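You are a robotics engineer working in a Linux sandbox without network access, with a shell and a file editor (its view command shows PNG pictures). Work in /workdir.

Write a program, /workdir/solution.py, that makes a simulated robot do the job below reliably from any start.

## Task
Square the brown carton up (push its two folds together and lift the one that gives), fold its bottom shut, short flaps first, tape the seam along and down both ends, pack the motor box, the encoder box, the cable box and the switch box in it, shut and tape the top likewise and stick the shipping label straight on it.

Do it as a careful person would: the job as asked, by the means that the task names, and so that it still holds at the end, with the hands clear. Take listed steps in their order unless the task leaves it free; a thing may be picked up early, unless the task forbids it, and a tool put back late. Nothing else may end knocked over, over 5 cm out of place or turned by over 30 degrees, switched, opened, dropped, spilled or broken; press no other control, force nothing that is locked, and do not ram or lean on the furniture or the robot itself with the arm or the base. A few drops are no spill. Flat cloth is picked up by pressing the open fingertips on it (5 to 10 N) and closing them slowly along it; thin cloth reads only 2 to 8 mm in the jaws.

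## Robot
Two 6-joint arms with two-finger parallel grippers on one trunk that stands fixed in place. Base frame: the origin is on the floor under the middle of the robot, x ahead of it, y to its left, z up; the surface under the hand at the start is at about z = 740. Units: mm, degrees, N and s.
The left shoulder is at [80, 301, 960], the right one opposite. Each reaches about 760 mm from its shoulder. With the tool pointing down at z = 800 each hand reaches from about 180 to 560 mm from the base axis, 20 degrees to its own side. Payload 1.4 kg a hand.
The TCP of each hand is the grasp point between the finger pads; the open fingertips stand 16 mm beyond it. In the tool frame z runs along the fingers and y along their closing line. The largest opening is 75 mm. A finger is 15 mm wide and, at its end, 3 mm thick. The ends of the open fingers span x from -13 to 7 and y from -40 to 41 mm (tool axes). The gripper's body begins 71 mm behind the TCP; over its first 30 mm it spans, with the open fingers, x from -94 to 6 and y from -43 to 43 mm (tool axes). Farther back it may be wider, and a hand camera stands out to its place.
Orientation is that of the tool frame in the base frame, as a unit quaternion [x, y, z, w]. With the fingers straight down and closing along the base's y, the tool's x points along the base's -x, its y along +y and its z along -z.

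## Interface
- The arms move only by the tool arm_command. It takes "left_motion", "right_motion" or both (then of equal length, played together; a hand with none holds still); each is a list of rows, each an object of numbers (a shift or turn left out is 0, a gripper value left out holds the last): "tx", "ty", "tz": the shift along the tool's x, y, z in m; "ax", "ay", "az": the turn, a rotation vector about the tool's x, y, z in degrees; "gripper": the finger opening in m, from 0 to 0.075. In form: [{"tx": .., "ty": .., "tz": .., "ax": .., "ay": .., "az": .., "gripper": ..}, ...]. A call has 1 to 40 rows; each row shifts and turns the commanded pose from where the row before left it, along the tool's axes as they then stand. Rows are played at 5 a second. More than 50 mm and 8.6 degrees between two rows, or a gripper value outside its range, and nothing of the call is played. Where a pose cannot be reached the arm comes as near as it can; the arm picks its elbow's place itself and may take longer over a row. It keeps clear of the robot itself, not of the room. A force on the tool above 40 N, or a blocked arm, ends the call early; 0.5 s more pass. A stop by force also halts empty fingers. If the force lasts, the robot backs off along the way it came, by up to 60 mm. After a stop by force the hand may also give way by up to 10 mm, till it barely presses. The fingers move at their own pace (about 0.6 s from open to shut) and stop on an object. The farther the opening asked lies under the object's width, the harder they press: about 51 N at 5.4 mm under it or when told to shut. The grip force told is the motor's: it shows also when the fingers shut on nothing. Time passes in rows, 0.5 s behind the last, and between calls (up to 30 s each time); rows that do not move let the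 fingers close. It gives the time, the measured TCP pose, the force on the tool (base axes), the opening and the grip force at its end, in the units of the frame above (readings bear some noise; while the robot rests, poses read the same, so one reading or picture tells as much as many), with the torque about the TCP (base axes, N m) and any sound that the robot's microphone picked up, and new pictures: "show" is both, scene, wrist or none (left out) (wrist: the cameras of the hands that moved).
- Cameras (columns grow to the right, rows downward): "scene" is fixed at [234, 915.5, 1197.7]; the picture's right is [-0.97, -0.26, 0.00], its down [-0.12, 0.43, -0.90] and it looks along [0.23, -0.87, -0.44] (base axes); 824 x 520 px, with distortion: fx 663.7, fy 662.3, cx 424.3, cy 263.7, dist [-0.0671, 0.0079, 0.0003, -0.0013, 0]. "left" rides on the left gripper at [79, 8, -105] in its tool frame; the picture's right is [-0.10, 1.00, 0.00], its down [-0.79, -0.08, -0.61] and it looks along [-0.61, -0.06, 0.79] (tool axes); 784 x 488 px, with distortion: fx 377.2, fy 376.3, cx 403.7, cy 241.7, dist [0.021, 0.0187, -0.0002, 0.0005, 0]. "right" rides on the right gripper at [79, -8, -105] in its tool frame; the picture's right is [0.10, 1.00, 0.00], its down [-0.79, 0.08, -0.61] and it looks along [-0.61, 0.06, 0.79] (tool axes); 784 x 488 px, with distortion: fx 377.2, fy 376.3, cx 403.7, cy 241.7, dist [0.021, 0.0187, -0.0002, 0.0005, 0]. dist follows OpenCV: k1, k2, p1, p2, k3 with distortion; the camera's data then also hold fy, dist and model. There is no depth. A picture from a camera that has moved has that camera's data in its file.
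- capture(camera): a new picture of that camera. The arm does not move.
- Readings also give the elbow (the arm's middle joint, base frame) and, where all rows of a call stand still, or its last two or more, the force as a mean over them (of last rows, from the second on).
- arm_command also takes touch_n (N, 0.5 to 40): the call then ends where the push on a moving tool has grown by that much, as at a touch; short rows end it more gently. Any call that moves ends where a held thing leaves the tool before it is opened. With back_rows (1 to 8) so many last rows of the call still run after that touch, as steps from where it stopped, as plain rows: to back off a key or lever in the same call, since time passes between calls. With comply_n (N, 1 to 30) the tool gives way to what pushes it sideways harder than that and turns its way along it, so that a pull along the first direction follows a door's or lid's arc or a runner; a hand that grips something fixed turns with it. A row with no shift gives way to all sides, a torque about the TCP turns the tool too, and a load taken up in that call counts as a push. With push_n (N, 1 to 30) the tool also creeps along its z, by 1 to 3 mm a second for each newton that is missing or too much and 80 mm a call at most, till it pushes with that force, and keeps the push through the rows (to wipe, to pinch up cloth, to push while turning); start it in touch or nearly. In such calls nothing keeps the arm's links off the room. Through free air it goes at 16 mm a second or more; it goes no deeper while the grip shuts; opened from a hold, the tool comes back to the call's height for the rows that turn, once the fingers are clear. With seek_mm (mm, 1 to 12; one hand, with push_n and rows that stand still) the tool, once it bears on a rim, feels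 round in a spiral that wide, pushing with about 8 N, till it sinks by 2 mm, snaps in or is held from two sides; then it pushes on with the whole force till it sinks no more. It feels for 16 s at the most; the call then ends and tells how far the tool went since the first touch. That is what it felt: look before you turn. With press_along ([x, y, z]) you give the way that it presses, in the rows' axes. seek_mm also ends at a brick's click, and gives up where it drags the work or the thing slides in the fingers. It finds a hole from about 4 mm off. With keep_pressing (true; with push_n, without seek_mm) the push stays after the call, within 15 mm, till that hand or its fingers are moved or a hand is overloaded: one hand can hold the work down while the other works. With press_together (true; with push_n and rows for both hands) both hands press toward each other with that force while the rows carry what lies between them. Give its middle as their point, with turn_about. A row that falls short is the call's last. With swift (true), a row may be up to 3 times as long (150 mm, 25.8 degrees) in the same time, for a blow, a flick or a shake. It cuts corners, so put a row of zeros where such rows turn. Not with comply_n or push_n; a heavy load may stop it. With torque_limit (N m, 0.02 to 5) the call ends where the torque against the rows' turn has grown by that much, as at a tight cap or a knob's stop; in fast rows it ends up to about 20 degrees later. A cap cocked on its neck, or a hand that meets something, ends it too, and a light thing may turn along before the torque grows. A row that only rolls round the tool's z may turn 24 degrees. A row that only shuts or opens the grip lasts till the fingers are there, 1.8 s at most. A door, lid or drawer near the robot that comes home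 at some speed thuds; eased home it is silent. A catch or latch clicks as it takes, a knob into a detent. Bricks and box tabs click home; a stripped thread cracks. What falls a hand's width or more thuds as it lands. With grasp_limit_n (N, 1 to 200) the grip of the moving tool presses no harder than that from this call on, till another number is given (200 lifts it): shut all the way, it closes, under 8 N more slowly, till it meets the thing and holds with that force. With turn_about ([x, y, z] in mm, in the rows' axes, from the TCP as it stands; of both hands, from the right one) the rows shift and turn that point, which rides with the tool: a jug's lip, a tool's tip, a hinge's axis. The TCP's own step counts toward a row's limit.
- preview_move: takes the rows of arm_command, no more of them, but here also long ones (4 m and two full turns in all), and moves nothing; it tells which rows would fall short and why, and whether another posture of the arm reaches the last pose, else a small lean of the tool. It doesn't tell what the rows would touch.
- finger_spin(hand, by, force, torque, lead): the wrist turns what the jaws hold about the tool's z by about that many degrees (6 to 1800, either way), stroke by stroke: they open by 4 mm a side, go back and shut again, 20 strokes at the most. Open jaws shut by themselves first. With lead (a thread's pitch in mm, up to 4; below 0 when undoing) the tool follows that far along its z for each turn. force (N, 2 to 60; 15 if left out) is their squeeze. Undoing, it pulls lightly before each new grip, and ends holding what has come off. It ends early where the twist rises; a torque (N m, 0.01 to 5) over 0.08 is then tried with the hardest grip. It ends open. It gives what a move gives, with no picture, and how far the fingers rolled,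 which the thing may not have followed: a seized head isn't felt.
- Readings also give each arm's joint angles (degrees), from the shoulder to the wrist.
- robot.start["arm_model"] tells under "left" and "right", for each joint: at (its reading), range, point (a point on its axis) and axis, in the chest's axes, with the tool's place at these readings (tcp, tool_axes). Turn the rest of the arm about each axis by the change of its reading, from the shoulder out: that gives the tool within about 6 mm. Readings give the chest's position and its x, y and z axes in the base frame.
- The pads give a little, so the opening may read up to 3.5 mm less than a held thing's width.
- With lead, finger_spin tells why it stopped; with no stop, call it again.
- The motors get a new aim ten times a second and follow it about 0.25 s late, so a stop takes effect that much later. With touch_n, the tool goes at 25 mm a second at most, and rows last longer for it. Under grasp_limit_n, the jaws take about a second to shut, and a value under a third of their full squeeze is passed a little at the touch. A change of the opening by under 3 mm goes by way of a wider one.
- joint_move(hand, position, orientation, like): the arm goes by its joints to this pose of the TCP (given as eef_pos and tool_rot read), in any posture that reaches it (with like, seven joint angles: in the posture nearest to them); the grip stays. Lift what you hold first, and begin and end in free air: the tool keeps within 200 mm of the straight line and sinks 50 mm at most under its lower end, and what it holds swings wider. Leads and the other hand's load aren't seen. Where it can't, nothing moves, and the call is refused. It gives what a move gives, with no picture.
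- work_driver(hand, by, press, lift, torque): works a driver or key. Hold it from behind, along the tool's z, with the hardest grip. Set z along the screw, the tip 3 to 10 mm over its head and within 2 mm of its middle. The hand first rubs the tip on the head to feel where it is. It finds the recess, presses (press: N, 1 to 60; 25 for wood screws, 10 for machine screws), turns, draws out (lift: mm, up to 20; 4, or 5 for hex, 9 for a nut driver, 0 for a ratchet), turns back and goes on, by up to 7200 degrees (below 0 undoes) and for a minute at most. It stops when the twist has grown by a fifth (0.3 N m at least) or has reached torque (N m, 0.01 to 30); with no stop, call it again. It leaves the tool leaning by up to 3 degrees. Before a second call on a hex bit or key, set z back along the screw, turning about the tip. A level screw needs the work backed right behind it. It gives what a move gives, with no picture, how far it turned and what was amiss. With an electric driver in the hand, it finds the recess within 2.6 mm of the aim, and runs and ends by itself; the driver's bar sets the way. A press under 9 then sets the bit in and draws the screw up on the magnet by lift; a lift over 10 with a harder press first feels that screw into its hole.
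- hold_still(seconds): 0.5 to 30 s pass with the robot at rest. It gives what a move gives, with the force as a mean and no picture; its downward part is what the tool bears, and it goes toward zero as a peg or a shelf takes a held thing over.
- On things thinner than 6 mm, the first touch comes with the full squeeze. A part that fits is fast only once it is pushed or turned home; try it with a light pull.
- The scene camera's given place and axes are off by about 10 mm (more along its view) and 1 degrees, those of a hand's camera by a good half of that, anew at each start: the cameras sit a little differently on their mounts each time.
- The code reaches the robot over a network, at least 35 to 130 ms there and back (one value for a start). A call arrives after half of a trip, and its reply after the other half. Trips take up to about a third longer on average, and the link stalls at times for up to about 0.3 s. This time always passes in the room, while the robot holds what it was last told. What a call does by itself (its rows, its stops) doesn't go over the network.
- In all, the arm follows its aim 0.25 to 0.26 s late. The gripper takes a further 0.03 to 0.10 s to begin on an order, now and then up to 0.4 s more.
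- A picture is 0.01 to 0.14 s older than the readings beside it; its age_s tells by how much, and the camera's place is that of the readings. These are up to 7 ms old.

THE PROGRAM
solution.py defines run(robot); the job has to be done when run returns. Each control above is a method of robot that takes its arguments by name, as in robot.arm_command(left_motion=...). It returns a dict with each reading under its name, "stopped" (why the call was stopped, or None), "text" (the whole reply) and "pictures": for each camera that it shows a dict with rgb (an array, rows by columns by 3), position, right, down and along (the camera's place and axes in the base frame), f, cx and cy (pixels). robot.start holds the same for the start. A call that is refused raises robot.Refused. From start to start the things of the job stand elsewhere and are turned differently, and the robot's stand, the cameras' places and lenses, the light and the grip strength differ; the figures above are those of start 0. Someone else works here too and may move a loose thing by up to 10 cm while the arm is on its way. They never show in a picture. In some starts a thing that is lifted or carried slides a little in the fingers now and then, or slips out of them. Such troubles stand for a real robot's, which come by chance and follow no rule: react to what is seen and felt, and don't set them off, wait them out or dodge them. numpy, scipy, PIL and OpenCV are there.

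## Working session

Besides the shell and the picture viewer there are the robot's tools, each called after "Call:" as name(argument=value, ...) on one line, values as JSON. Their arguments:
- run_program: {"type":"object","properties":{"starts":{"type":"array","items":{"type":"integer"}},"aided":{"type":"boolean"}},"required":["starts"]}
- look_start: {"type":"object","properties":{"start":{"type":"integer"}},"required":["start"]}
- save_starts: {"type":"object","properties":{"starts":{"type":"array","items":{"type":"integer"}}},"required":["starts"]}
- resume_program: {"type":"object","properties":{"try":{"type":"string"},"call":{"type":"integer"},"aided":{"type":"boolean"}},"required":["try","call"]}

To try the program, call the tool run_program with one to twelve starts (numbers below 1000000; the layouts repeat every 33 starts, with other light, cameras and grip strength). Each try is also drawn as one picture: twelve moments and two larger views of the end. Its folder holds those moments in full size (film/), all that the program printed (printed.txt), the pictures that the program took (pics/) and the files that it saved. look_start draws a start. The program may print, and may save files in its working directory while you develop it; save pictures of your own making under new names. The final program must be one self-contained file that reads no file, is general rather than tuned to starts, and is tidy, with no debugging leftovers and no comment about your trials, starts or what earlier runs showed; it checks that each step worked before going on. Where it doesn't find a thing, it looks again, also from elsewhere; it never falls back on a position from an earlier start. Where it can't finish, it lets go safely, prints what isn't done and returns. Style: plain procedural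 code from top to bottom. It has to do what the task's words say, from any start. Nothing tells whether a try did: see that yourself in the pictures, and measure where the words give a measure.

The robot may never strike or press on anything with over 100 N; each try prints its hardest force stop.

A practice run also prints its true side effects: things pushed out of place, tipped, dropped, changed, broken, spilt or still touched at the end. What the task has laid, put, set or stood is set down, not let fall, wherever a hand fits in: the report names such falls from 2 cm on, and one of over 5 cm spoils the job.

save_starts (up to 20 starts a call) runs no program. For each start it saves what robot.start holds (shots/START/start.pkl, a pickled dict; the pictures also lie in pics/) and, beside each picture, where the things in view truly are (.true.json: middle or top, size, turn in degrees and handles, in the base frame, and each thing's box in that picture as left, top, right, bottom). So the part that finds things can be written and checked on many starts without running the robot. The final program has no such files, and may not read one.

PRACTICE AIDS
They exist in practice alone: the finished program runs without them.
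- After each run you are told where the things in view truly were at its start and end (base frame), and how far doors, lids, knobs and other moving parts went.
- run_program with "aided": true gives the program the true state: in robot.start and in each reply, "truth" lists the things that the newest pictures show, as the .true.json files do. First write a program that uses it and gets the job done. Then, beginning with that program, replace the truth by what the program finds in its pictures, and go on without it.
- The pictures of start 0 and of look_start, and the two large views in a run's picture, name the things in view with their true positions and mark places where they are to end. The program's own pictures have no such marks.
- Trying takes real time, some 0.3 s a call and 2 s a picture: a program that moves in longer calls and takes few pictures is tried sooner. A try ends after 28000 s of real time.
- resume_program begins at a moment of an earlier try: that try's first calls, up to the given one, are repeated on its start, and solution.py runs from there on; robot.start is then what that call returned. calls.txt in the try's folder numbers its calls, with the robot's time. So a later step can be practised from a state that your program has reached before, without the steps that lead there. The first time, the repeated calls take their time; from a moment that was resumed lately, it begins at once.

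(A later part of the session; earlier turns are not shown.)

View /workdir/runs/098_start2/film.png

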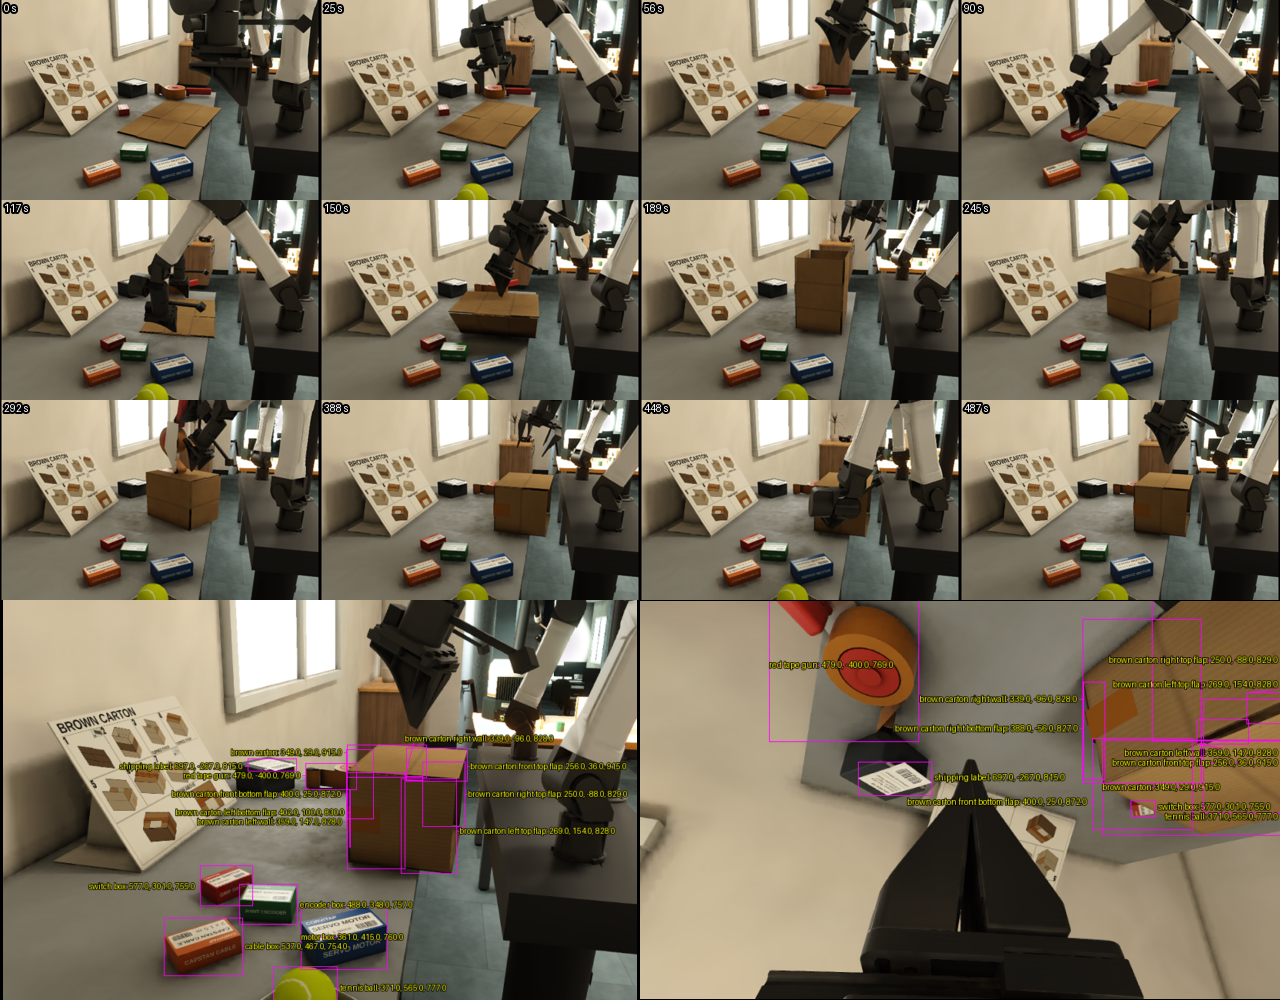

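```bash
cd /workdir; wc -l src/*.py; cat src/carton.py
```

```text
   241 src/boxes.py
   292 src/carton.py
   132 src/dev.py
   253 src/find.py
   202 src/job.py
    81 src/label.py
   451 src/motion.py
   169 src/tape.py
   380 src/vision.py
  2201 total


# ---------------------------------------------------------------- squaring and moving the carton

LONG, WIDE = 240.0, 170.0  # from fold to fold
SQUARE_YAW, TAPING_YAW = -90.0, -35.0
FINGER_EDGE = vec(7, 0, 14)


def axes_of(yaw):
    """Level directions along the carton's length (to the robot's right) and across it (away from the robot)."""
    return heading(yaw), heading(yaw + 90)


def apart(local=FINGERTIP):
    return np.linalg.norm(tip("right", local) - tip("left", local))


def require_held(span, local=FINGERTIP, tolerance=20):
    """Check that the fingertips stand as far apart as the carton between them is long."""
    dev_note('apart', apart(local), span)
    require(abs(apart(local) - span) < tolerance, "the hands have no hold of the carton")


def reaching(side, spot, R, axis, local=FINGERTIP):
    """The pose at a spot, leant about an axis as far as the arm's reach calls for."""
    poses = [at(spot, turn(axis, lean) @ R, local) for lean in range(0, 41, 2)]
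    return max(poses, key=lambda pose: min(margin(side, *pose), 14))


def right_fold(fold, yaw, angle):
    return fold + (LONG + WIDE * np.cos(np.radians(angle))) * heading(yaw) + WIDE * np.sin(np.radians(angle)) * Z


def squeeze_poses(fold, yaw, angle, push, straddle=False, gap=0.0, lift=0.0):
    """Both hands on the carton's two folds, with the short walls raised to an angle; fold is the left one.

    The flat carton gives only if the left fingertip pushes low on its fold and the right finger overhangs the other."""
    u, frame, rise = heading(yaw), turn(Z, yaw + 90), np.clip((angle - 15) / 45, 0, 1)
    corner = right_fold(fold, yaw, angle)
    along = unit(corner - fold)
    spot = fold - (3 + 2 * rise + gap) * u + (7 * rise - 5 + lift) * Z
    left = pressing("left", reaching("left", spot, frame @ turn(X, -24 - 12 * rise) @ DOWN, u), push * along - min(push, 4 - 3 * rise) * Z)
    if straddle:
        outer = vec(0, -37.5, 14)
        spot = corner + (6 - 10 * np.clip((90 - angle) / 20, 0, 1)) * u - 15 * Z
        return {"left": left, "right": pressing("right", at(spot, frame @ turn(X, 20) @ leaning(0, 25), outer), -push * along, outer)}
    spot = corner + (6 + gap) * u + (lift - 9 - 6 * rise) * Z
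    return {"left": left, "right": pressing("right", reaching("right", spot, frame @ turn(X, 19 * rise - 4) @ DOWN, u), -push * along)}


def left_fold(middle, yaw, angle=0):
    return middle - (LONG + WIDE * np.cos(np.radians(angle))) / 2 * heading(yaw) + 4 * Z


def fingertips_on(side, point, roll=0):
    """The closed fingertips on a level face, tilted as the distance calls for; tilted by over 45 degrees they would slip."""
    out = point - SHOULDER[side]
    R = leaning(bearing(out), np.interp(np.hypot(*out[:2]), (420, 630), (10, 40)), roll)
    return at(point, R, (5 * np.cos(np.radians(roll)), 0, 15))


def drag_flat(middle, yaw, goal):
    """Drag the flat carton over the table under the fingertips of both hands."""
    def spot(side, t):
        return middle + t * (goal - middle) - SIGN[side] * 130 * heading(yaw + t * (SQUARE_YAW - yaw)) + 9 * Z

    def hands(t, lift=0.0, push=0.0, pull=0.0):
        return {side: pressing(side, fingertips_on(side, spot(side, t) + lift * Z), pull * unit(spot(side, 1) - spot(side, 0)) - push * Z)
                for side in SIDES}

    swing(grips={"left": 0, "right": 0}, **hands(0, 50))
    move(speed=60, **both([hands(0, -3), hands(0, 0, 6)]))
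    move(speed=80, **both([hands(t, 0, 6, 2.7) for t in np.linspace(0.1, 1, 6)]))
    move(speed=120, **both([hands(1), hands(1, 50)]))


def rising(fold, yaw, angles, most, torque):
    """Waypoints that raise the short walls through these angles, pushing so as to put this torque (N m) on the folds."""
    return both([squeeze_poses(fold, yaw, angle, min(most, 10 * torque / np.sin(np.radians(angle)))) for angle in angles])


def take_folds(middle, yaw, angle):
    """Set the closed fingertips on the two folds of the carton as it lies; returns the left fold."""
    fold, gap, low = left_fold(middle, yaw, angle), 9 + angle / 3, max(angle - 6, 1.4)
    swing(grips={"left": 0, "right": 0}, **squeeze_poses(fold, yaw, low, 0, gap=gap, lift=110))
    if angle == 0:
        require_still_there(SIDES, FLAT_CARTON, "card", middle, yaw, "carton")
    move(**squeeze_poses(fold, yaw, low, 0, gap=gap, lift=14))
    move(speed=30, **squeeze_poses(fold, yaw, low, 0, gap=gap, lift=-5))
    move(speed=50, **squeeze_poses(fold, yaw, low, 6))
    require_held(np.linalg.norm(right_fold(fold, yaw, angle) - fold) + 6, tolerance=20 + angle / 2)
    return fold


def crack_open(fold, yaw):
    """Push the two folds together and lift the right one; push harder for as long as the carton stays flat."""
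    for push, torque in ((21, 0.68), (25, 0.85)):
        move(speed=70, **both([squeeze_poses(fold, yaw, 8, now) for now in (6, push, push, push)]))
        move(speed=40, **rising(fold, yaw, (11, 14, 17, 20, 23, 26), push, torque))
        dev('26')
        move(speed=80, **rising(fold, yaw, (30, 35, 40, 45), push, 0.6))
        dev_note('cracked', push, apart())
        if apart() < 400:
            return
        move(speed=80, **rising(fold, yaw, (35, 25, 15, 8), 7, torque))
    move(speed=50, **both([squeeze_poses(fold, yaw, 1.4, 4), squeeze_poses(fold, yaw, 1.4, 0, gap=9)]))
    raise Failed("the carton does not give")


def raise_walls(fold, yaw, first):
    """Raise the short walls from an angle on, and bend them past square so that they stay."""
    u, frame, inner = heading(yaw), turn(Z, yaw + 90), vec(0, 39, 14)

    def astride(angle, push=0.0):
        return squeeze_poses(fold, yaw, angle, push, straddle=True)

    def on_top(angle, down, along=0.0):
        spot = right_fold(fold, yaw, angle) - 68 * u + 3 * Z
        R = frame @ turn(X, np.interp(angle, (94, 125), (20, 3))) @ leaning(0, 25)
        return pressing("right", at(spot, R, inner), -down * Z - along * u, inner)

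    move(speed=80, **rising(fold, yaw, range(first + 5, 91, 5), 17, 0.45))
    dev('arc')
    require_held(292, tolerance=30)
    wait(2)
    move(speed=150, **both([squeeze_poses(fold, yaw, angle, push) for angle, push in ((70, 1.5), (50, 0.5), (35, 0), (20, 0))]))
    dev('back')
    seat = astride(30)["right"]
    move(right=[shifted(aim("right"), 15 * u + 60 * Z), shifted(seat, 15 * u + 80 * Z)])
    grip(2, right=75)
    move(speed=100, right=shifted(seat, 10 * u))
    dev('seat')
    move(speed=120, **both([astride(angle, 3) for angle in (35, 45, 55, 65, 75, 85, 94)]))
    dev('94')
    move(speed=60, right=on_top(94, 7, 2))
    move(left=[shifted(aim("left"), 50 * Z - 30 * u), REST["left"]])
    dev('top')
    move(speed=100, right=[on_top(100, 7, 1.5), on_top(110, 6.5, 0.5), on_top(120, 5), on_top(128, 5), on_top(135, 5)])
    dev('135')
    wait(3)
    move(speed=100, right=[on_top(125, 2), on_top(112, 1), on_top(100, 0), shifted(on_top(90, 0), 50 * Z)])


def wall_hold(side, point, yaw, pitch, gap=0.0, push=0.0):
    """Closed fingertips on a short wall; the fingers stand 34 degrees off its normal and are pitched about it."""
    u, v = axes_of(yaw)
    n, a, b = SIGN[side] * u, np.radians(34), np.radians(pitch)
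    R = tool(np.cos(a) * n + np.sin(a) * (np.cos(b) * v - np.sin(b) * Z), n)
    return pressing(side, at(point - (LONG / 2 + 4 + gap) * n, R, FINGER_EDGE), push * (n + 0.12 * Z), FINGER_EDGE)


def quarter_turn(middle, yaw, below, ahead, grasp):
    """Take the carton by its short walls and roll it away from the robot by 90 degrees, onto the station.

    below and ahead tell how far it reaches from its walls' middle, grasp where it is held (ahead, up): level with
    its centre of mass and behind it, so that it ends hanging the right way even if it swivels between the fingertips."""
    def hold(t, lift=0.0, gap=0.0, push=0.0, ease=0.0):
        a, heading_now = np.radians(90 * t), yaw + (SQUARE_YAW - yaw) * t
        point = middle + (state["square"] - middle) * t + (below * np.cos(a) + ahead * np.sin(a) + lift) * Z
        point = point + turn(heading(heading_now), -90 * t) @ (grasp[0] * heading(heading_now + 90) + grasp[1] * Z)
        pitch = np.interp(middle[0], (360, 435), (40, 26)) + 87 * t - ease
        return {side: wall_hold(side, point, heading_now, pitch, gap, push) for side in SIDES}

    swing(grips={"left": 0, "right": 0}, **hold(0, 60, 55))
    move(**hold(0, 0, 28))
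    move(speed=60, **hold(0, push=8))
    dev('held')
    require_held(248, FINGER_EDGE)
    move(speed=120, spin=30, **both([hold(t, 12, push=8) for t in np.linspace(0, 1, 13)]))
    dev('turned')
    move(speed=40, **hold(1, -3, push=8))
    dev('down')
    require_held(248, FINGER_EDGE)
    move(speed=80, **both([hold(1, 0, 25), hold(1, 25, 55, ease=15), hold(1, 70, 90, ease=40)]))


def slide(middle, yaw, goal, goal_yaw, height, drag=0.7, squeeze=6):
    """Slide the standing carton to another place and heading between two closed fingertips."""
    def hold(t, gap=0.0, push=0.0):
        u, v = axes_of(yaw + (goal_yaw - yaw) * t)
        poses = {}
        for side, spread, pitch, roll in (("left", 55, 95, 90), ("right", 62, 42, -60)):
            n, a, b = SIGN[side] * u, np.radians(spread), np.radians(pitch)
            R = tool(np.cos(a) * n + np.sin(a) * (np.cos(b) * v - np.sin(b) * Z), n) @ turn(Z, roll)
            spot = middle + (goal - middle) * t + (height - TABLE) * Z - (LONG / 2 + 6 + gap) * n
            poses[side] = pressing(side, at(spot, R), push * n - (t > 0) * (push > 0) * drag * SIGN[side] * np.sign(goal_yaw - yaw) * v)
        return poses

    swing(grips={"left": 0, "right": 0}, **hold(0, 28))
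    move(speed=50, **both([hold(0, -4), hold(0, push=2), hold(0, push=squeeze)]))
    require_held(252)
    move(speed=90, spin=25, **both([hold(t, push=squeeze) for t in np.linspace(0, 1, 9)[1:]]))
    dev('slid')
    dev_note('slid', apart())
    move(speed=80, **hold(1, 26))


# ---------------------------------------------------------------- flaps

def on_flap(hinge, inward, angle, radius, gap):
    """A point off the outer face of a flap that is bent in by an angle, and that face's normal."""
    a = np.radians(angle)
    normal = np.sin(a) * Z - np.cos(a) * inward
    return hinge + radius * (np.sin(a) * inward + np.cos(a) * Z) + gap * normal, normal


def bending(angle):
    """The share of its full resistance that a flap puts up at an angle."""
    return min(1.0, (angle + 2) / 17)


def fold_short_flaps(middle, yaw, top, packed):
    """Bend the short flaps far in and hold them, so that they spring back to about level; boxes stop the right one early."""
    u, _ = axes_of(yaw)

    def hands(angle, push=0.0, radius=58, gap=8):
        poses = {}
        for side in SIDES:
            n, own = SIGN[side] * u, min(angle, 107) if packed and side == "right" else angle
            tilt = np.radians(np.interp(own, (90, 150), (30, 16)))
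            spot, normal = on_flap(middle + (top - 6.5 - TABLE) * Z - LONG / 2 * n, n, own, radius, gap)
            poses[side] = pressing(side, at(spot, tool(np.sin(tilt) * n - np.cos(tilt) * Z, -n), (-3, 0, 13)),
                                   -push * normal - 5 * (own < angle and push > 0) * Z)
        return poses

    swing(grips={"left": 0, "right": 0}, **hands(0, radius=85, gap=65))
    move(**hands(0, gap=22))
    move(speed=100, **both([hands(angle, 4.3 * bending(angle)) for angle in (0, *np.linspace(15, 154, 10))]))
    dev('short')
    wait(5)
    move(speed=120, **both([hands(angle) for angle in (134, 112, 90, 70)] + [hands(45, radius=75, gap=35)]))
    move(**{side: shifted(aim(side), vec(0, 90 * SIGN[side], 30)) for side in SIDES})


def far_flap_pose(middle, yaw, top, angle, push=0.0, along=-45, radius=66, gap=3, width=44):
    """The left hand astride the far flap: the pad of its outer finger bends it, the other lands on the near flap."""
    u, v = axes_of(yaw)
    spot, normal = on_flap(middle + (top - 2.5 - TABLE) * Z + along * u + 86.5 * v, -v, angle, radius, gap)
    return pressing("left", at(spot - width / 2 * v, leaning(yaw, 40)), -push * normal)


def fold_long_flaps(middle, yaw, top, packed):
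    """Shut the near flap, then the far one; the left hand stays to hold both.

    While the near one is pushed, the left hand braces the empty carton at its far flap. On the packed carton it
    presses the right short flap, which would stand in the way, down on the boxes."""
    u, v = axes_of(yaw)

    def near(angle, push=0.0, radius=62, gap=5, pull=0.0, tilt=50 if packed else 40):
        spot, normal = on_flap(middle + (top - 2.5 - TABLE) * Z + 12 * u - 86.5 * v, v, angle, radius, gap)
        return pressing("right", at(spot, leaning(yaw + 101, tilt, 40)), pull * v - push * normal)

    def near_held(push=17.0, pull=0.0):
        return near(90, push, gap=2, pull=pull, tilt=39)

    def far(angle, push=0.0, **how):
        return far_flap_pose(middle, yaw, top, angle, push, **how)

    def brace(push=0.0, radius=45, gap=3):
        return far(0, push, along=10, radius=radius, gap=gap, width=60)

    def hold_down(angle, push=0.0, gap=5):
        spot, _ = on_flap(middle + (top - 6.5 - TABLE) * Z + LONG / 2 * u + 36 * v, -u, angle, 62, gap)
        return pressing("left", at(spot, leaning(yaw, 29), (-3, 0, 13)), -push * Z)

    angles = (0, 8, 16, 24, 32, 40, 50, 60, 70, 80, 90)
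    pushes = [near(a, 7.5 * bending(a)) for a in angles[:-2]] + [near(80, 9, gap=3), near(90, 11, gap=2)]
    if packed:
        swing(grips={"left": 0, "right": 0}, left=shifted(hold_down(60), 85 * Z), right=near(0, radius=100, gap=50))
        move(speed=130, left=hold_down(60, gap=20), right=near(0, gap=20))
        move(speed=70, left=[hold_down(70, 2), hold_down(90, 4), hold_down(106, 17)])
        move(speed=60, right=pushes)
        move(speed=130, left=[hold_down(95), shifted(hold_down(90), 110 * Z)])
        move(left=far(0, radius=125, gap=14), grips={"left": 44})
        move(speed=110, left=far(0, radius=61, gap=12), right=near_held())
    else:
        swing(grips={"left": 60, "right": 0}, left=brace(radius=135, gap=22), right=near(0, radius=100, gap=50))
        move(left=brace(gap=22), right=near(0, gap=20))
        move(speed=60, left=[brace(max(7 * bending(a) * np.cos(np.radians(a + 12)), 0.7)) for a in angles], right=pushes)
        move(speed=110, left=[far(0, along=10, gap=10), far(0, gap=10)], right=near_held(), grips={"left": 44})
    dev('near90')
    angles = (0, 8, 16, 26, 38, 50, 65, 80)
    move(speed=70, left=[far(a, 8.5 * bending(a)) for a in angles],
         right=[near_held(pull=7 * bending(a) * np.cos(np.radians(a))) for a in angles])
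    dev('far80')
    move(speed=60, left=far(90, 18, gap=2))
    dev_note('held flaps', tip("left")[2] - top, tip("right")[2] - top)
    state["jammed"] = max(tip(side)[2] for side in SIDES) > top + 16
    require(not state["jammed"], "the long flaps did not go down")
    off = near_held(0)
    move(speed=150, right=[off, shifted(off, 40 * Z - 20 * v), shifted(off, 70 * Z - 150 * v)])
```

```bash
cd /workdir; cat src/job.py src/find.py
```

```text
# ---------------------------------------------------------------- the job

TRIES = 4


def station(xs, y, yaw, along, half_width):
    """The first of these places at which the carton, reaching so far along itself, keeps clear of the instruction board."""
    rim = block(np.linspace(*along, 15), np.linspace(-half_width, half_width, 9), (20,))
    x = next((x for x in xs if gaps_to([state["room"]["board", 0]], placed(rim, (x, y, yaw))[None], 0).min() > 12), xs[-1])
    return vec(x, y, TABLE)


def plan_room():
    """Choose where the carton is to lie and stand, and note which part of the table it and the hands need."""
    middle, yaw = state["planned_for"] = state["carton"]
    square = station(np.arange(np.clip(middle[0] - 45, 400, 435), 355, -5), 20, SQUARE_YAW, (-150, 260), 136)
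    state.update(square=square, flat=square - 55 * Y)
    for end, x in (("bottom", 405), ("top", 430)):
        state[end] = station(np.arange(x, x - 35, -5), -10, TAPING_YAW, (-124, 124), 89)
    state["needed"] = [(vec(600, -200, 0), 0, 500, 375, 900), (square + vec(25, 135, 0), 0, 65, 140, 900),
                       (state["flat"], SQUARE_YAW, 216, 146, 900), (state["flat"] + 15 * X, SQUARE_YAW, 262, 45, 900)]
    state["needed"] += [(middle + t * (state["flat"] - middle), yaw + t * (SQUARE_YAW - yaw), 205 + 8 * t, 134 + 8 * t, 900)
                        for t in np.linspace(0, 1, 6)]


def make_gun_ready():
    for _ in range(3):
        find_gun(state["room"]["roll"][0])
        dev_gun()
        if gun_is_ready(*state["gun"]):
            return
        shift_gun(*gun_parking())
    raise Failed("the tape gun does not stay where it is put")


def put_gun_back():
    goal, goal_yaw = state["gun_at_first"]
    for _ in range(3):
        find_gun(state["room"]["roll"][0])
        dev_gun()
        if np.linalg.norm(state["gun"][0] - goal) < 20 and abs(state["gun"][1] - goal_yaw) < 10:
            return
        shift_gun(goal, goal_yaw)
    raise Failed("the tape gun does not stay where it is put")


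def make_room():
    """Move the tape gun and the boxes out of the way of the carton."""
    plan_room()
    find_lost_boxes()
    rest("left")
    make_gun_ready()
    rest("right")
    for _ in range(12):
        names = [name for name in BOX_SIZE if in_the_way(name, *state["room"][name][:2])]
        if not names:
            return
        move_a_box(names)
    raise Failed("the boxes are still in the way")


def bring_flat():
    """Drag the flat carton to where both hands can push hard on its folds."""
    for off, turned in ((18, 5), (25, 7), (35, 9)):
        middle, yaw = carton(*OPENINGS)
        if OPENINGS[state["stage"]] > 10 or np.linalg.norm(middle - state["flat"]) < off and abs(yaw - SQUARE_YAW) < turned:
            return
        if np.linalg.norm(middle - state["planned_for"][0]) > 40:
            make_room()
        drag_flat(middle, yaw, state["flat"])
        note_carton(state["stage"], state["flat"], SQUARE_YAW)
        state["planned_for"] = state["carton"]
    raise Failed("the flat carton does not follow the fingers")


def square_up():
    bring_flat()
    (middle, yaw), angle = state["carton"], OPENINGS[state["stage"]]
    if state["stage"] == "a tube":
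        return
    fold = take_folds(middle, yaw, angle)
    if angle < 10:
        crack_open(fold, yaw)
    raise_walls(fold, yaw, angle if angle > 10 else 45)
    note_carton("a tube", vec(*fold[:2], TABLE) + LONG / 2 * heading(yaw), yaw)
    carton(*OPENINGS)
    require(state["stage"] == "a tube", "the carton did not stay square")


def turn_over(before, after, below, ahead, grasp):
    place = carton(before, after)
    if state["stage"] == before:
        quarter_turn(*place, below, ahead, grasp)
        note_carton(after, state["square"], SQUARE_YAW)
        carton()


def bring_to(station_name):
    """Slide the standing carton to a station."""
    goal, goal_yaw = state[station_name], SQUARE_YAW if station_name == "square" else TAPING_YAW
    off, turned = (25, 6) if station_name == "square" else (14, 3.5)
    for _ in range(4):
        middle, yaw = carton()
        if np.linalg.norm(middle - goal) < off and abs(yaw - goal_yaw) < turned:
            return
        slide(middle, yaw, goal, goal_yaw, *((812, 1.5, 9) if state["packed"] else (890, 0.7, 6)))
        note_carton(state["stage"], goal, goal_yaw)
    raise Failed("the carton does not go where it is pushed")


def fold_short(end, top):
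    bring_to("square")
    fold_short_flaps(*carton(), top, end == "top")
    note_carton(f"half shut at the {end}", *state["carton"])
    require(not flaps_stand(find_carton(state["stage"]), end, "open", "half shut"), "a short flap sprang back up")


def shut_and_tape(end, top):
    half_shut, shut = f"half shut at the {end}", f"shut at the {end}"
    carton(half_shut, shut)
    if state["jammed"]:
        fold_short(end, top)
    make_gun_ready()
    bring_to(end)
    fold_long_flaps(*carton(), top, end == "top")
    note_carton(shut, *state["carton"])
    find_carton(shut, sides=["right"])
    take_gun()
    bare = lay_tape(*state["carton"], top)
    rest("left")
    lay_gun_down()
    require(not bare, "no tape went on " + " and ".join(bare))
    require(not flaps_stand(find_carton(shut), end, "half shut", "shut"), "the tape does not hold the flaps")


def pack(name):
    bring_to("square")
    rest("right")
    find_lost_boxes()
    for _ in range(8):
        if name in state["packed"]:
            return
        taking = best_grasp(name, *state["room"][name][:2], PACKING_GRASPS)
        if taking is None:
            move_a_box([name])
        elif pick_box(name, *taking):
            lower_into_carton(name, taking[1])
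            note_carton(state["stage"], *state["carton"])
    raise Failed(f"the {name} cannot be taken up")


JOB = [("finding the things", survey), ("making room", make_room), ("squaring the carton", square_up),
       ("turning its bottom up", turn_over, "a tube", "open at the bottom", 89, 136, (-45, 0)),
       ("folding the short bottom flaps", fold_short, "bottom", INVERTED_TOP),
       ("shutting and taping the bottom", shut_and_tape, "bottom", INVERTED_TOP),
       ("sliding the carton back", bring_to, "square"),
       ("turning it on its side", turn_over, "shut at the bottom", "lying on its side", 136, 89, (-55, -13)),
       ("turning it upright", turn_over, "lying on its side", "open at the top", 89, 54, (-46, 0)),
       *((f"packing the {name}", pack, name) for name in BOX_SIZE),
       ("folding the short top flaps", fold_short, "top", UPRIGHT_TOP),
       ("shutting and taping the top", shut_and_tape, "top", UPRIGHT_TOP),
       ("putting the tape gun back", put_gun_back), ("sliding the carton back", bring_to, "square"),
       ("taking the label", take_label), ("laying it on the carton", lay_label), ("pressing it down", press_label),
       ("clearing the hands", rest)]


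def let_go():
    """Take the hands out of the way and put down what they hold."""
    state["seen"] = False
    if state["box"] and not holds_box():
        state["box"], state["carried"]["left"], state["lost_at"] = None, [], vec(*tip("left")[:2], TABLE)
    if state["gun_held"] and not holds_gun():
        state["gun_held"], state["carried"]["right"], state["load"]["right"] = False, [], None
        note_gun(*state["gun"])
    get_clear()
    with suppress(Failed):
        if state["gun_held"]:
            lay_gun_down()
        if state["box"]:
            set_box_down(*state["box"])


def persist(step, *arguments):
    for _ in range(TRIES):
        try:
            step(*arguments)
            return True
        except Exception as trouble:
            print(f"Trouble: {trouble}.")
            let_go()
    return False


def run(robot):
    begin(robot)
    for k, (_, *step) in enumerate(JOB):
        if not persist(*step):
            print("Not done: " + "; ".join(name for name, *_ in JOB[k:]) + ".")
            return
    print("The carton is packed, taped and labelled.")


# ---------------------------------------------------------------- calibration and survey

FLAT_CARTON = [np.array([(u, v, z) for u, z in ((-206, 0), (-206, 7), (-35, 11), (35, 0), (204.5, 5), (203, 11))
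                         for v in (-135.5, 135.5)])]
GUN_RED = [disc(133, 25.5, 36, (54,)), block((-60, 68), (-11, 11), (12, 46))]
LABEL_ON_FEEDER = [block((-38, 38), (-57, 57), (75,))]
BOARD_LEAN = np.radians(27)
BOARD_DRAWINGS = [np.array([(a, b * np.sin(BOARD_LEAN), b * np.cos(BOARD_LEAN)) for a, b in outline]) for outline in (
    ((54, 13), (54, 79), (147, 79), (147, 13)), ((-149, 36), (-149, 64), (-117, 86), (-55, 64), (-55, 36), (-87, 14)))]
BOX_SIZE = {"motor box": (100, 55, 40), "encoder box": (75, 50, 35), "cable box": (85, 52, 28), "switch box": (70, 45, 30)}
# Joint angles of the right arm, mirrored for the left one, that show the table from many sides.
SURVEY = [(-15, -8, 91, 78, 5, -14), (12, 20, 62, 70, 0, 0), (56, -25, 105, 75, -13, -103), (-13, 17, 102, 74, 48, -102),
          (59, -39, 158, 21, -26, -101), (-2, -40, 150, 42, 31, -95), (27, 39, 70, 76, 14, -71), (-27, 1, 127, 69, 44, -30),
          (21, -6, 120, 55, 19, -5), (16, 30, 88, 64, 34, 59), (13, -37, 155, 23, 33, 99), (70, -40, 142, 46, -28, 102),
          (-42, 3, 98, 69, 28, -69)]
MIRROR = {"left": vec(-1, 1, 1, 1, -1, -1), "right": np.ones(6)}
ERROR_SPREADS = np.r_[0.6, 0.8, 0.8, 2.5, 2.5, 2.5, 2.5, 2.5, 2.5, 0.3, 7, 7, 7, 0.6, 0.6, 0.6]
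FINGER_ENDS = np.array([(6.8, -40.2, 16), (6.8, 40.2, 16)])


def finger_ends(views):
    """The pixels at which one hand's views show the ends of its open fingers."""
    dark = (np.mean([view["masks"]["dark"] for view in views], axis=0) > 0.6).astype(np.uint8)
    patches, ends = cv2.connectedComponents(cv2.morphologyEx(dark, cv2.MORPH_OPEN, np.ones((3, 3), np.uint8)))[1], []
    for x, y in project(views[0], state["mount"][views[0]["side"]], FINGER_ENDS).astype(int):
        near = patches[y - 70:y + 70, x - 75:x + 75]
        rows, columns = np.nonzero(near == 1 + np.bincount(near[-1], minlength=2)[1:].argmax())
        ends.append((x - 75 + columns[rows < rows[0] + 4].mean(), y - 70 + rows[0]))
    return np.array(ends)


def calibrate(views):
    """Fit both arms' errors to the outline of the flat carton in all views; returns its place, or None."""
    homes = {side: joints_for(side, vec(280, 300 * SIGN[side], 750), DOWN) for side in SIDES}
    own = {side: [view for view in views if view["side"] == side] for side in SIDES}
    ends = {side: finger_ends(own[side]) for side in SIDES}

    def errors_in(x):
        """The arms read true where they touch the table in front of their shoulders."""
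        errors = {"left": x[3:19].copy(), "right": x[19:].copy()}
        for side, q in homes.items():
            errors[side][SEAT] -= pose_for(side, q + unread(q, errors[side]))[0] - pose_for(side, q)[0]
        return errors

    def unpack(x):
        errors = errors_in(x)
        return [(camera_pose(view, errors[view["side"]]), x[:3]) for view in views]

    def finger_misses(x):
        return np.concatenate([project(own[side][0], mount_of(side, errors), FINGER_ENDS) - ends[side]
                               for side, errors in zip(SIDES, (x[3:19], x[19:]))]).ravel()

    place = search(views[::3], FLAT_CARTON, "card", around((400, 0), -90, 160, 80, (-30, 0, 30)), (32, 16, 8))[0]
    x, _, fitting = adjust([(view, FLAT_CARTON, "card") for view in views], np.r_[place, np.zeros(32)],
                           np.r_[50, 50, 20, ERROR_SPREADS, ERROR_SPREADS], unpack, (44, 40, 30, 20, 12, 8, 5), finger_misses)
    dev_fit("calibration", x, finger_misses(x), fitting, len(views))
    if fitting < 0.7:
        return None
    state["errors"] = errors_in(x)
    for side in SIDES:
        resync(side)
    for view in views:
        view["free"] = unhidden(view)
    return x[:3]


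def lying_carton(angle):
    """The carton as a tube on its side, its short walls raised to an angle."""
    lean, height = 85 * np.cos(np.radians(angle)), 8 + 170 * np.sin(np.radians(angle))
    return [np.r_[block((-124 - lean, 124 - lean), (-135.5, 135.5), (0,)), block((lean - 124, lean + 124), (-135.5, 135.5), (height,))]]


def standing_carton(top, open_flaps):
    height = top - TABLE
    flaps = [block((-120, 120), (v - 2, v + 2), (height, height + 82)) for v in (-87, 87)]
    return [block((-124, 124), (-89, 89), (0, height + 79 * (open_flaps == 4)))] + flaps * (open_flaps == 2)


INVERTED_TOP, UPRIGHT_TOP = 930.0, 848.0
OPENINGS = {"flat": 0, "barely open": 9, "a little open": 20, "half open": 40, "nearly square": 60, "a tube": 84}
STAGES = {**{stage: lying_carton(angle) if angle else FLAT_CARTON for stage, angle in OPENINGS.items()},
          "lying on its side": [block((-124, 124), (-136, 54), (0, 178))],
          **{f"{how} at the {end}": standing_carton(top, open_flaps) for end, top in (("bottom", INVERTED_TOP), ("top", UPRIGHT_TOP))
             for how, open_flaps in (("open", 4), ("half shut", 2), ("shut", 0))}}


def box_shape(size):
    return [block((-size[0] / 2, size[0] / 2), (-size[1] / 2, size[1] / 2), (0, size[2]))]


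def box_in(views, name):
    """A box's place; it is noted whether it lies on its base or on its side."""
    length, width, height = BOX_SIZE[name]
    starts = starts_at([spot for spot in spots_of(views, BOX_COLOUR[name], height / 2) if spot[1] > -200], (0, 45, 90, 135))
    fitting, place = best_fit(views, box_shape(BOX_SIZE[name]), BOX_COLOUR[name], starts)
    state["size"][name] = BOX_SIZE[name]
    if fitting < 0.7:
        on_side, other_place = best_fit(views, box_shape((length, height, width)), BOX_COLOUR[name], starts)
        if on_side > fitting + 0.2:
            fitting, place, state["size"][name] = on_side, other_place, (length, height, width)
    return place if fitting > 0.62 else None


def gun_in(views):
    spots = [spot for spot in spots_of(views, "gun red", 54, 1000, 7000) if spot[1] < -100]
    return locate(views, GUN_RED, "gun red", starts_at(spots, range(-30, 91, 30), (133, 25.5)), 0.45)


def label_in(views):
    return locate(views, LABEL_ON_FEEDER, "white", starts_at(spots_of(views, "white", 75, 1000, 12000), (-120, -90, -60)))


def board_in(views):
    spots = [spot for spot in spots_of(views, "card", 41, 1500, 9000) if spot[0] > 450]
    return locate(views, BOARD_DRAWINGS, "card", starts_at(spots, (-105, -90, -75), (100, 21)), 0.45, 8)


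def ball_in(views):
    spots = starts_at(spots_of(views, "yellow", 37, 1000, 6000), (0,))
    ball = [np.concatenate([disc(0, 0, 33 * np.cos(a), (37 + 33 * np.sin(a),)) for a in np.radians((-30, 0, 30, 60, 89))])]
    return locate(views, ball, "yellow", spots, 0.3, 8)


GRID = block(range(160, 900, 10), range(-700, 700, 10), (TABLE,))


def bare_table(views):
    """For each point of the grid, whether most views that face it show the bare table top there."""
    votes = 0
    for view in views:
        camera = camera_pose(view)
        pixels = (project(view, camera, GRID) / COARSE).astype(np.float32)
        facing = ((GRID - camera[0]) @ camera[1][:, 2] > 40) & (np.linalg.norm(GRID - camera[0], axis=1) < 2 * (camera[0][2] - TABLE))
        votes = votes + facing * cv2.remap(layer(view, "grey")[1], pixels[None], None, cv2.INTER_NEAREST)[0]
    return votes > 0


def is_table(spot):
    return state["table"][np.linalg.norm(GRID - spot, axis=1) < 50].mean() > 0.85


def note_box(name, middle, yaw):
    length, width, height = state["size"][name]
    state["room"][name] = (middle, yaw, length / 2, width / 2, TABLE + height)


def note_gun(handle, yaw):
    state["gun"], frame = (handle, yaw), turn(Z, yaw)
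    if not state["gun_touched"]:
        state["gun_at_first"] = state["gun"]
    state["room"].update(roll=(handle + frame @ vec(133, 25, 0), yaw, 50, 50, TABLE + 58),
                         handle=(handle + frame @ vec(10, 0, 0), yaw, 72, 12, TABLE + 47),
                         roller=(handle + frame @ vec(210, -18, 0), yaw, 38, 28, TABLE + 55))


def note_label(middle, yaw):
    state["label"], state["room"]["feeder"] = (middle, yaw), (middle + 14 * heading(yaw + 90), yaw, 60, 72, TABLE + 75)


def note_carton(stage, middle, yaw, seen=False):
    length, width, height = abs(np.concatenate(STAGES[stage])).max(0)
    state["room"]["carton"] = (middle, yaw, length, width, TABLE + height)
    state.update(stage=stage, carton=(middle, yaw), seen=seen)


def carton_views(sides=SIDES, azimuth=66, distance=455):
    middle, *_, top = state["room"]["carton"]
    target = middle + (top - TABLE) / 2 * Z
    elevation = np.interp(target[2], (750, 800, 870), (52, 44, 35))
    return look_from(**{side: view_pose(side, target, distance, -azimuth * SIGN[side], elevation, 25 * SIGN[side]) for side in sides})


def find_carton(*stages, sides=SIDES):
    """Look for the carton near where it was, and note which of these stages it shows; returns the views."""
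    views = []
    for azimuth, distance in ((66, 455), (36, 505), (81, 505)):
        views += carton_views(sides, azimuth, distance)
        fits_found = []
        for stage in stages:
            fits_found.append((*best_fit(views, STAGES[stage], "card", around(*state["carton"], turns=(-20, 0, 20)), 5), stage))
            if fits_found[-1][0] > 0.75:
                break
        fitting, place, stage = max(fits_found, key=lambda fit: fit[0])
        if fitting > 0.45:
            note_carton(stage, *on_table(place), seen=True)
            dev_carton(views)
            return views
    raise Failed("the carton is not " + " or ".join(stages))


def carton(*other_stages):
    """The carton's place; it is looked for unless it has been seen since it was last touched."""
    if not state["seen"]:
        find_carton(*dict.fromkeys((state["stage"], *other_stages)))
    return state["carton"]


def flaps_stand(views, end, how, folded):
    """Whether the views show the flaps that stand up at one stage and are folded at the next."""
    middle, yaw = state["carton"]
    share = max(coverage([view], STAGES[f"{how} at the {end}"], (*middle[:2], yaw), "card", STAGES[f"{folded} at the {end}"]) for view in views)
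    dev_note('flaps', how, share)
    return share > 0.65


def find_box(name, near):
    targets = [near, vec(350, 330, TABLE), vec(600, 400, TABLE), vec(600, 120, TABLE), vec(260, 100, TABLE)]
    note_box(name, *on_table(find(name, "left", targets, 330, lambda views: box_in(views, name))))


def find_gun(near):
    note_gun(*on_table(find("tape gun", "right", [near], 380, gun_in)))


def find_label(near):
    note_label(*on_table(find("label", "right", [near + 75 * Z], 260, label_in)))


def survey():
    """Look round with both hands, calibrate the arms and note where everything is."""
    state["room"] = {"things": (vec(500, 0, 0), 0, 600, 900, 830), "board": (vec(900, 0, 0), 0, 345, 320, 1010)}
    views, flat = [], None
    for tilt in (0, 8):
        for q in SURVEY:
            views += look_from(**{side: pose_for(side, (q - tilt * np.eye(6)[3]) * MIRROR[side]) for side in SIDES})
        flat = calibrate(views)
        if flat is not None:
            break
    require(flat is not None, "the flat carton is nowhere to be seen")
    note_carton("flat", *on_table(flat))
    for name in BOX_SIZE:
        place = box_in(views, name)
        if place is None:
            find_box(name, vec(450, 300, TABLE))
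        else:
            note_box(name, *on_table(place))
    for place, note, look_again, near in ((gun_in(views), note_gun, find_gun, vec(430, -350, TABLE)),
                                          (label_in(views), note_label, find_label, vec(650, -350, TABLE))):
        if place is None:
            look_again(near)
        else:
            note(*on_table(place))
    board, ball = board_in(views), ball_in(views)
    foot, yaw = on_table(find("instruction board", "right", [vec(700, 0, 800)], 450, board_in) if board is None else board)
    del state["room"]["things"], state["room"]["board"]
    for step in range(6):
        front = 44 * step * np.tan(BOARD_LEAN)
        state["room"]["board", step] = (foot + (193 + front) / 2 * heading(yaw + 90), yaw, 210, (193 - front) / 2, TABLE + 44 * (step + 1))
    if ball is not None:
        state["room"].update(dish=(on_table(ball)[0], 0, 60, 60, TABLE + 22), ball=(on_table(ball)[0], 0, 33, 33, TABLE + 70))
    state["table"] = bare_table(views) | (gaps_to(state["room"].values(), GRID[:, None], 0).min(1) < 25)
```

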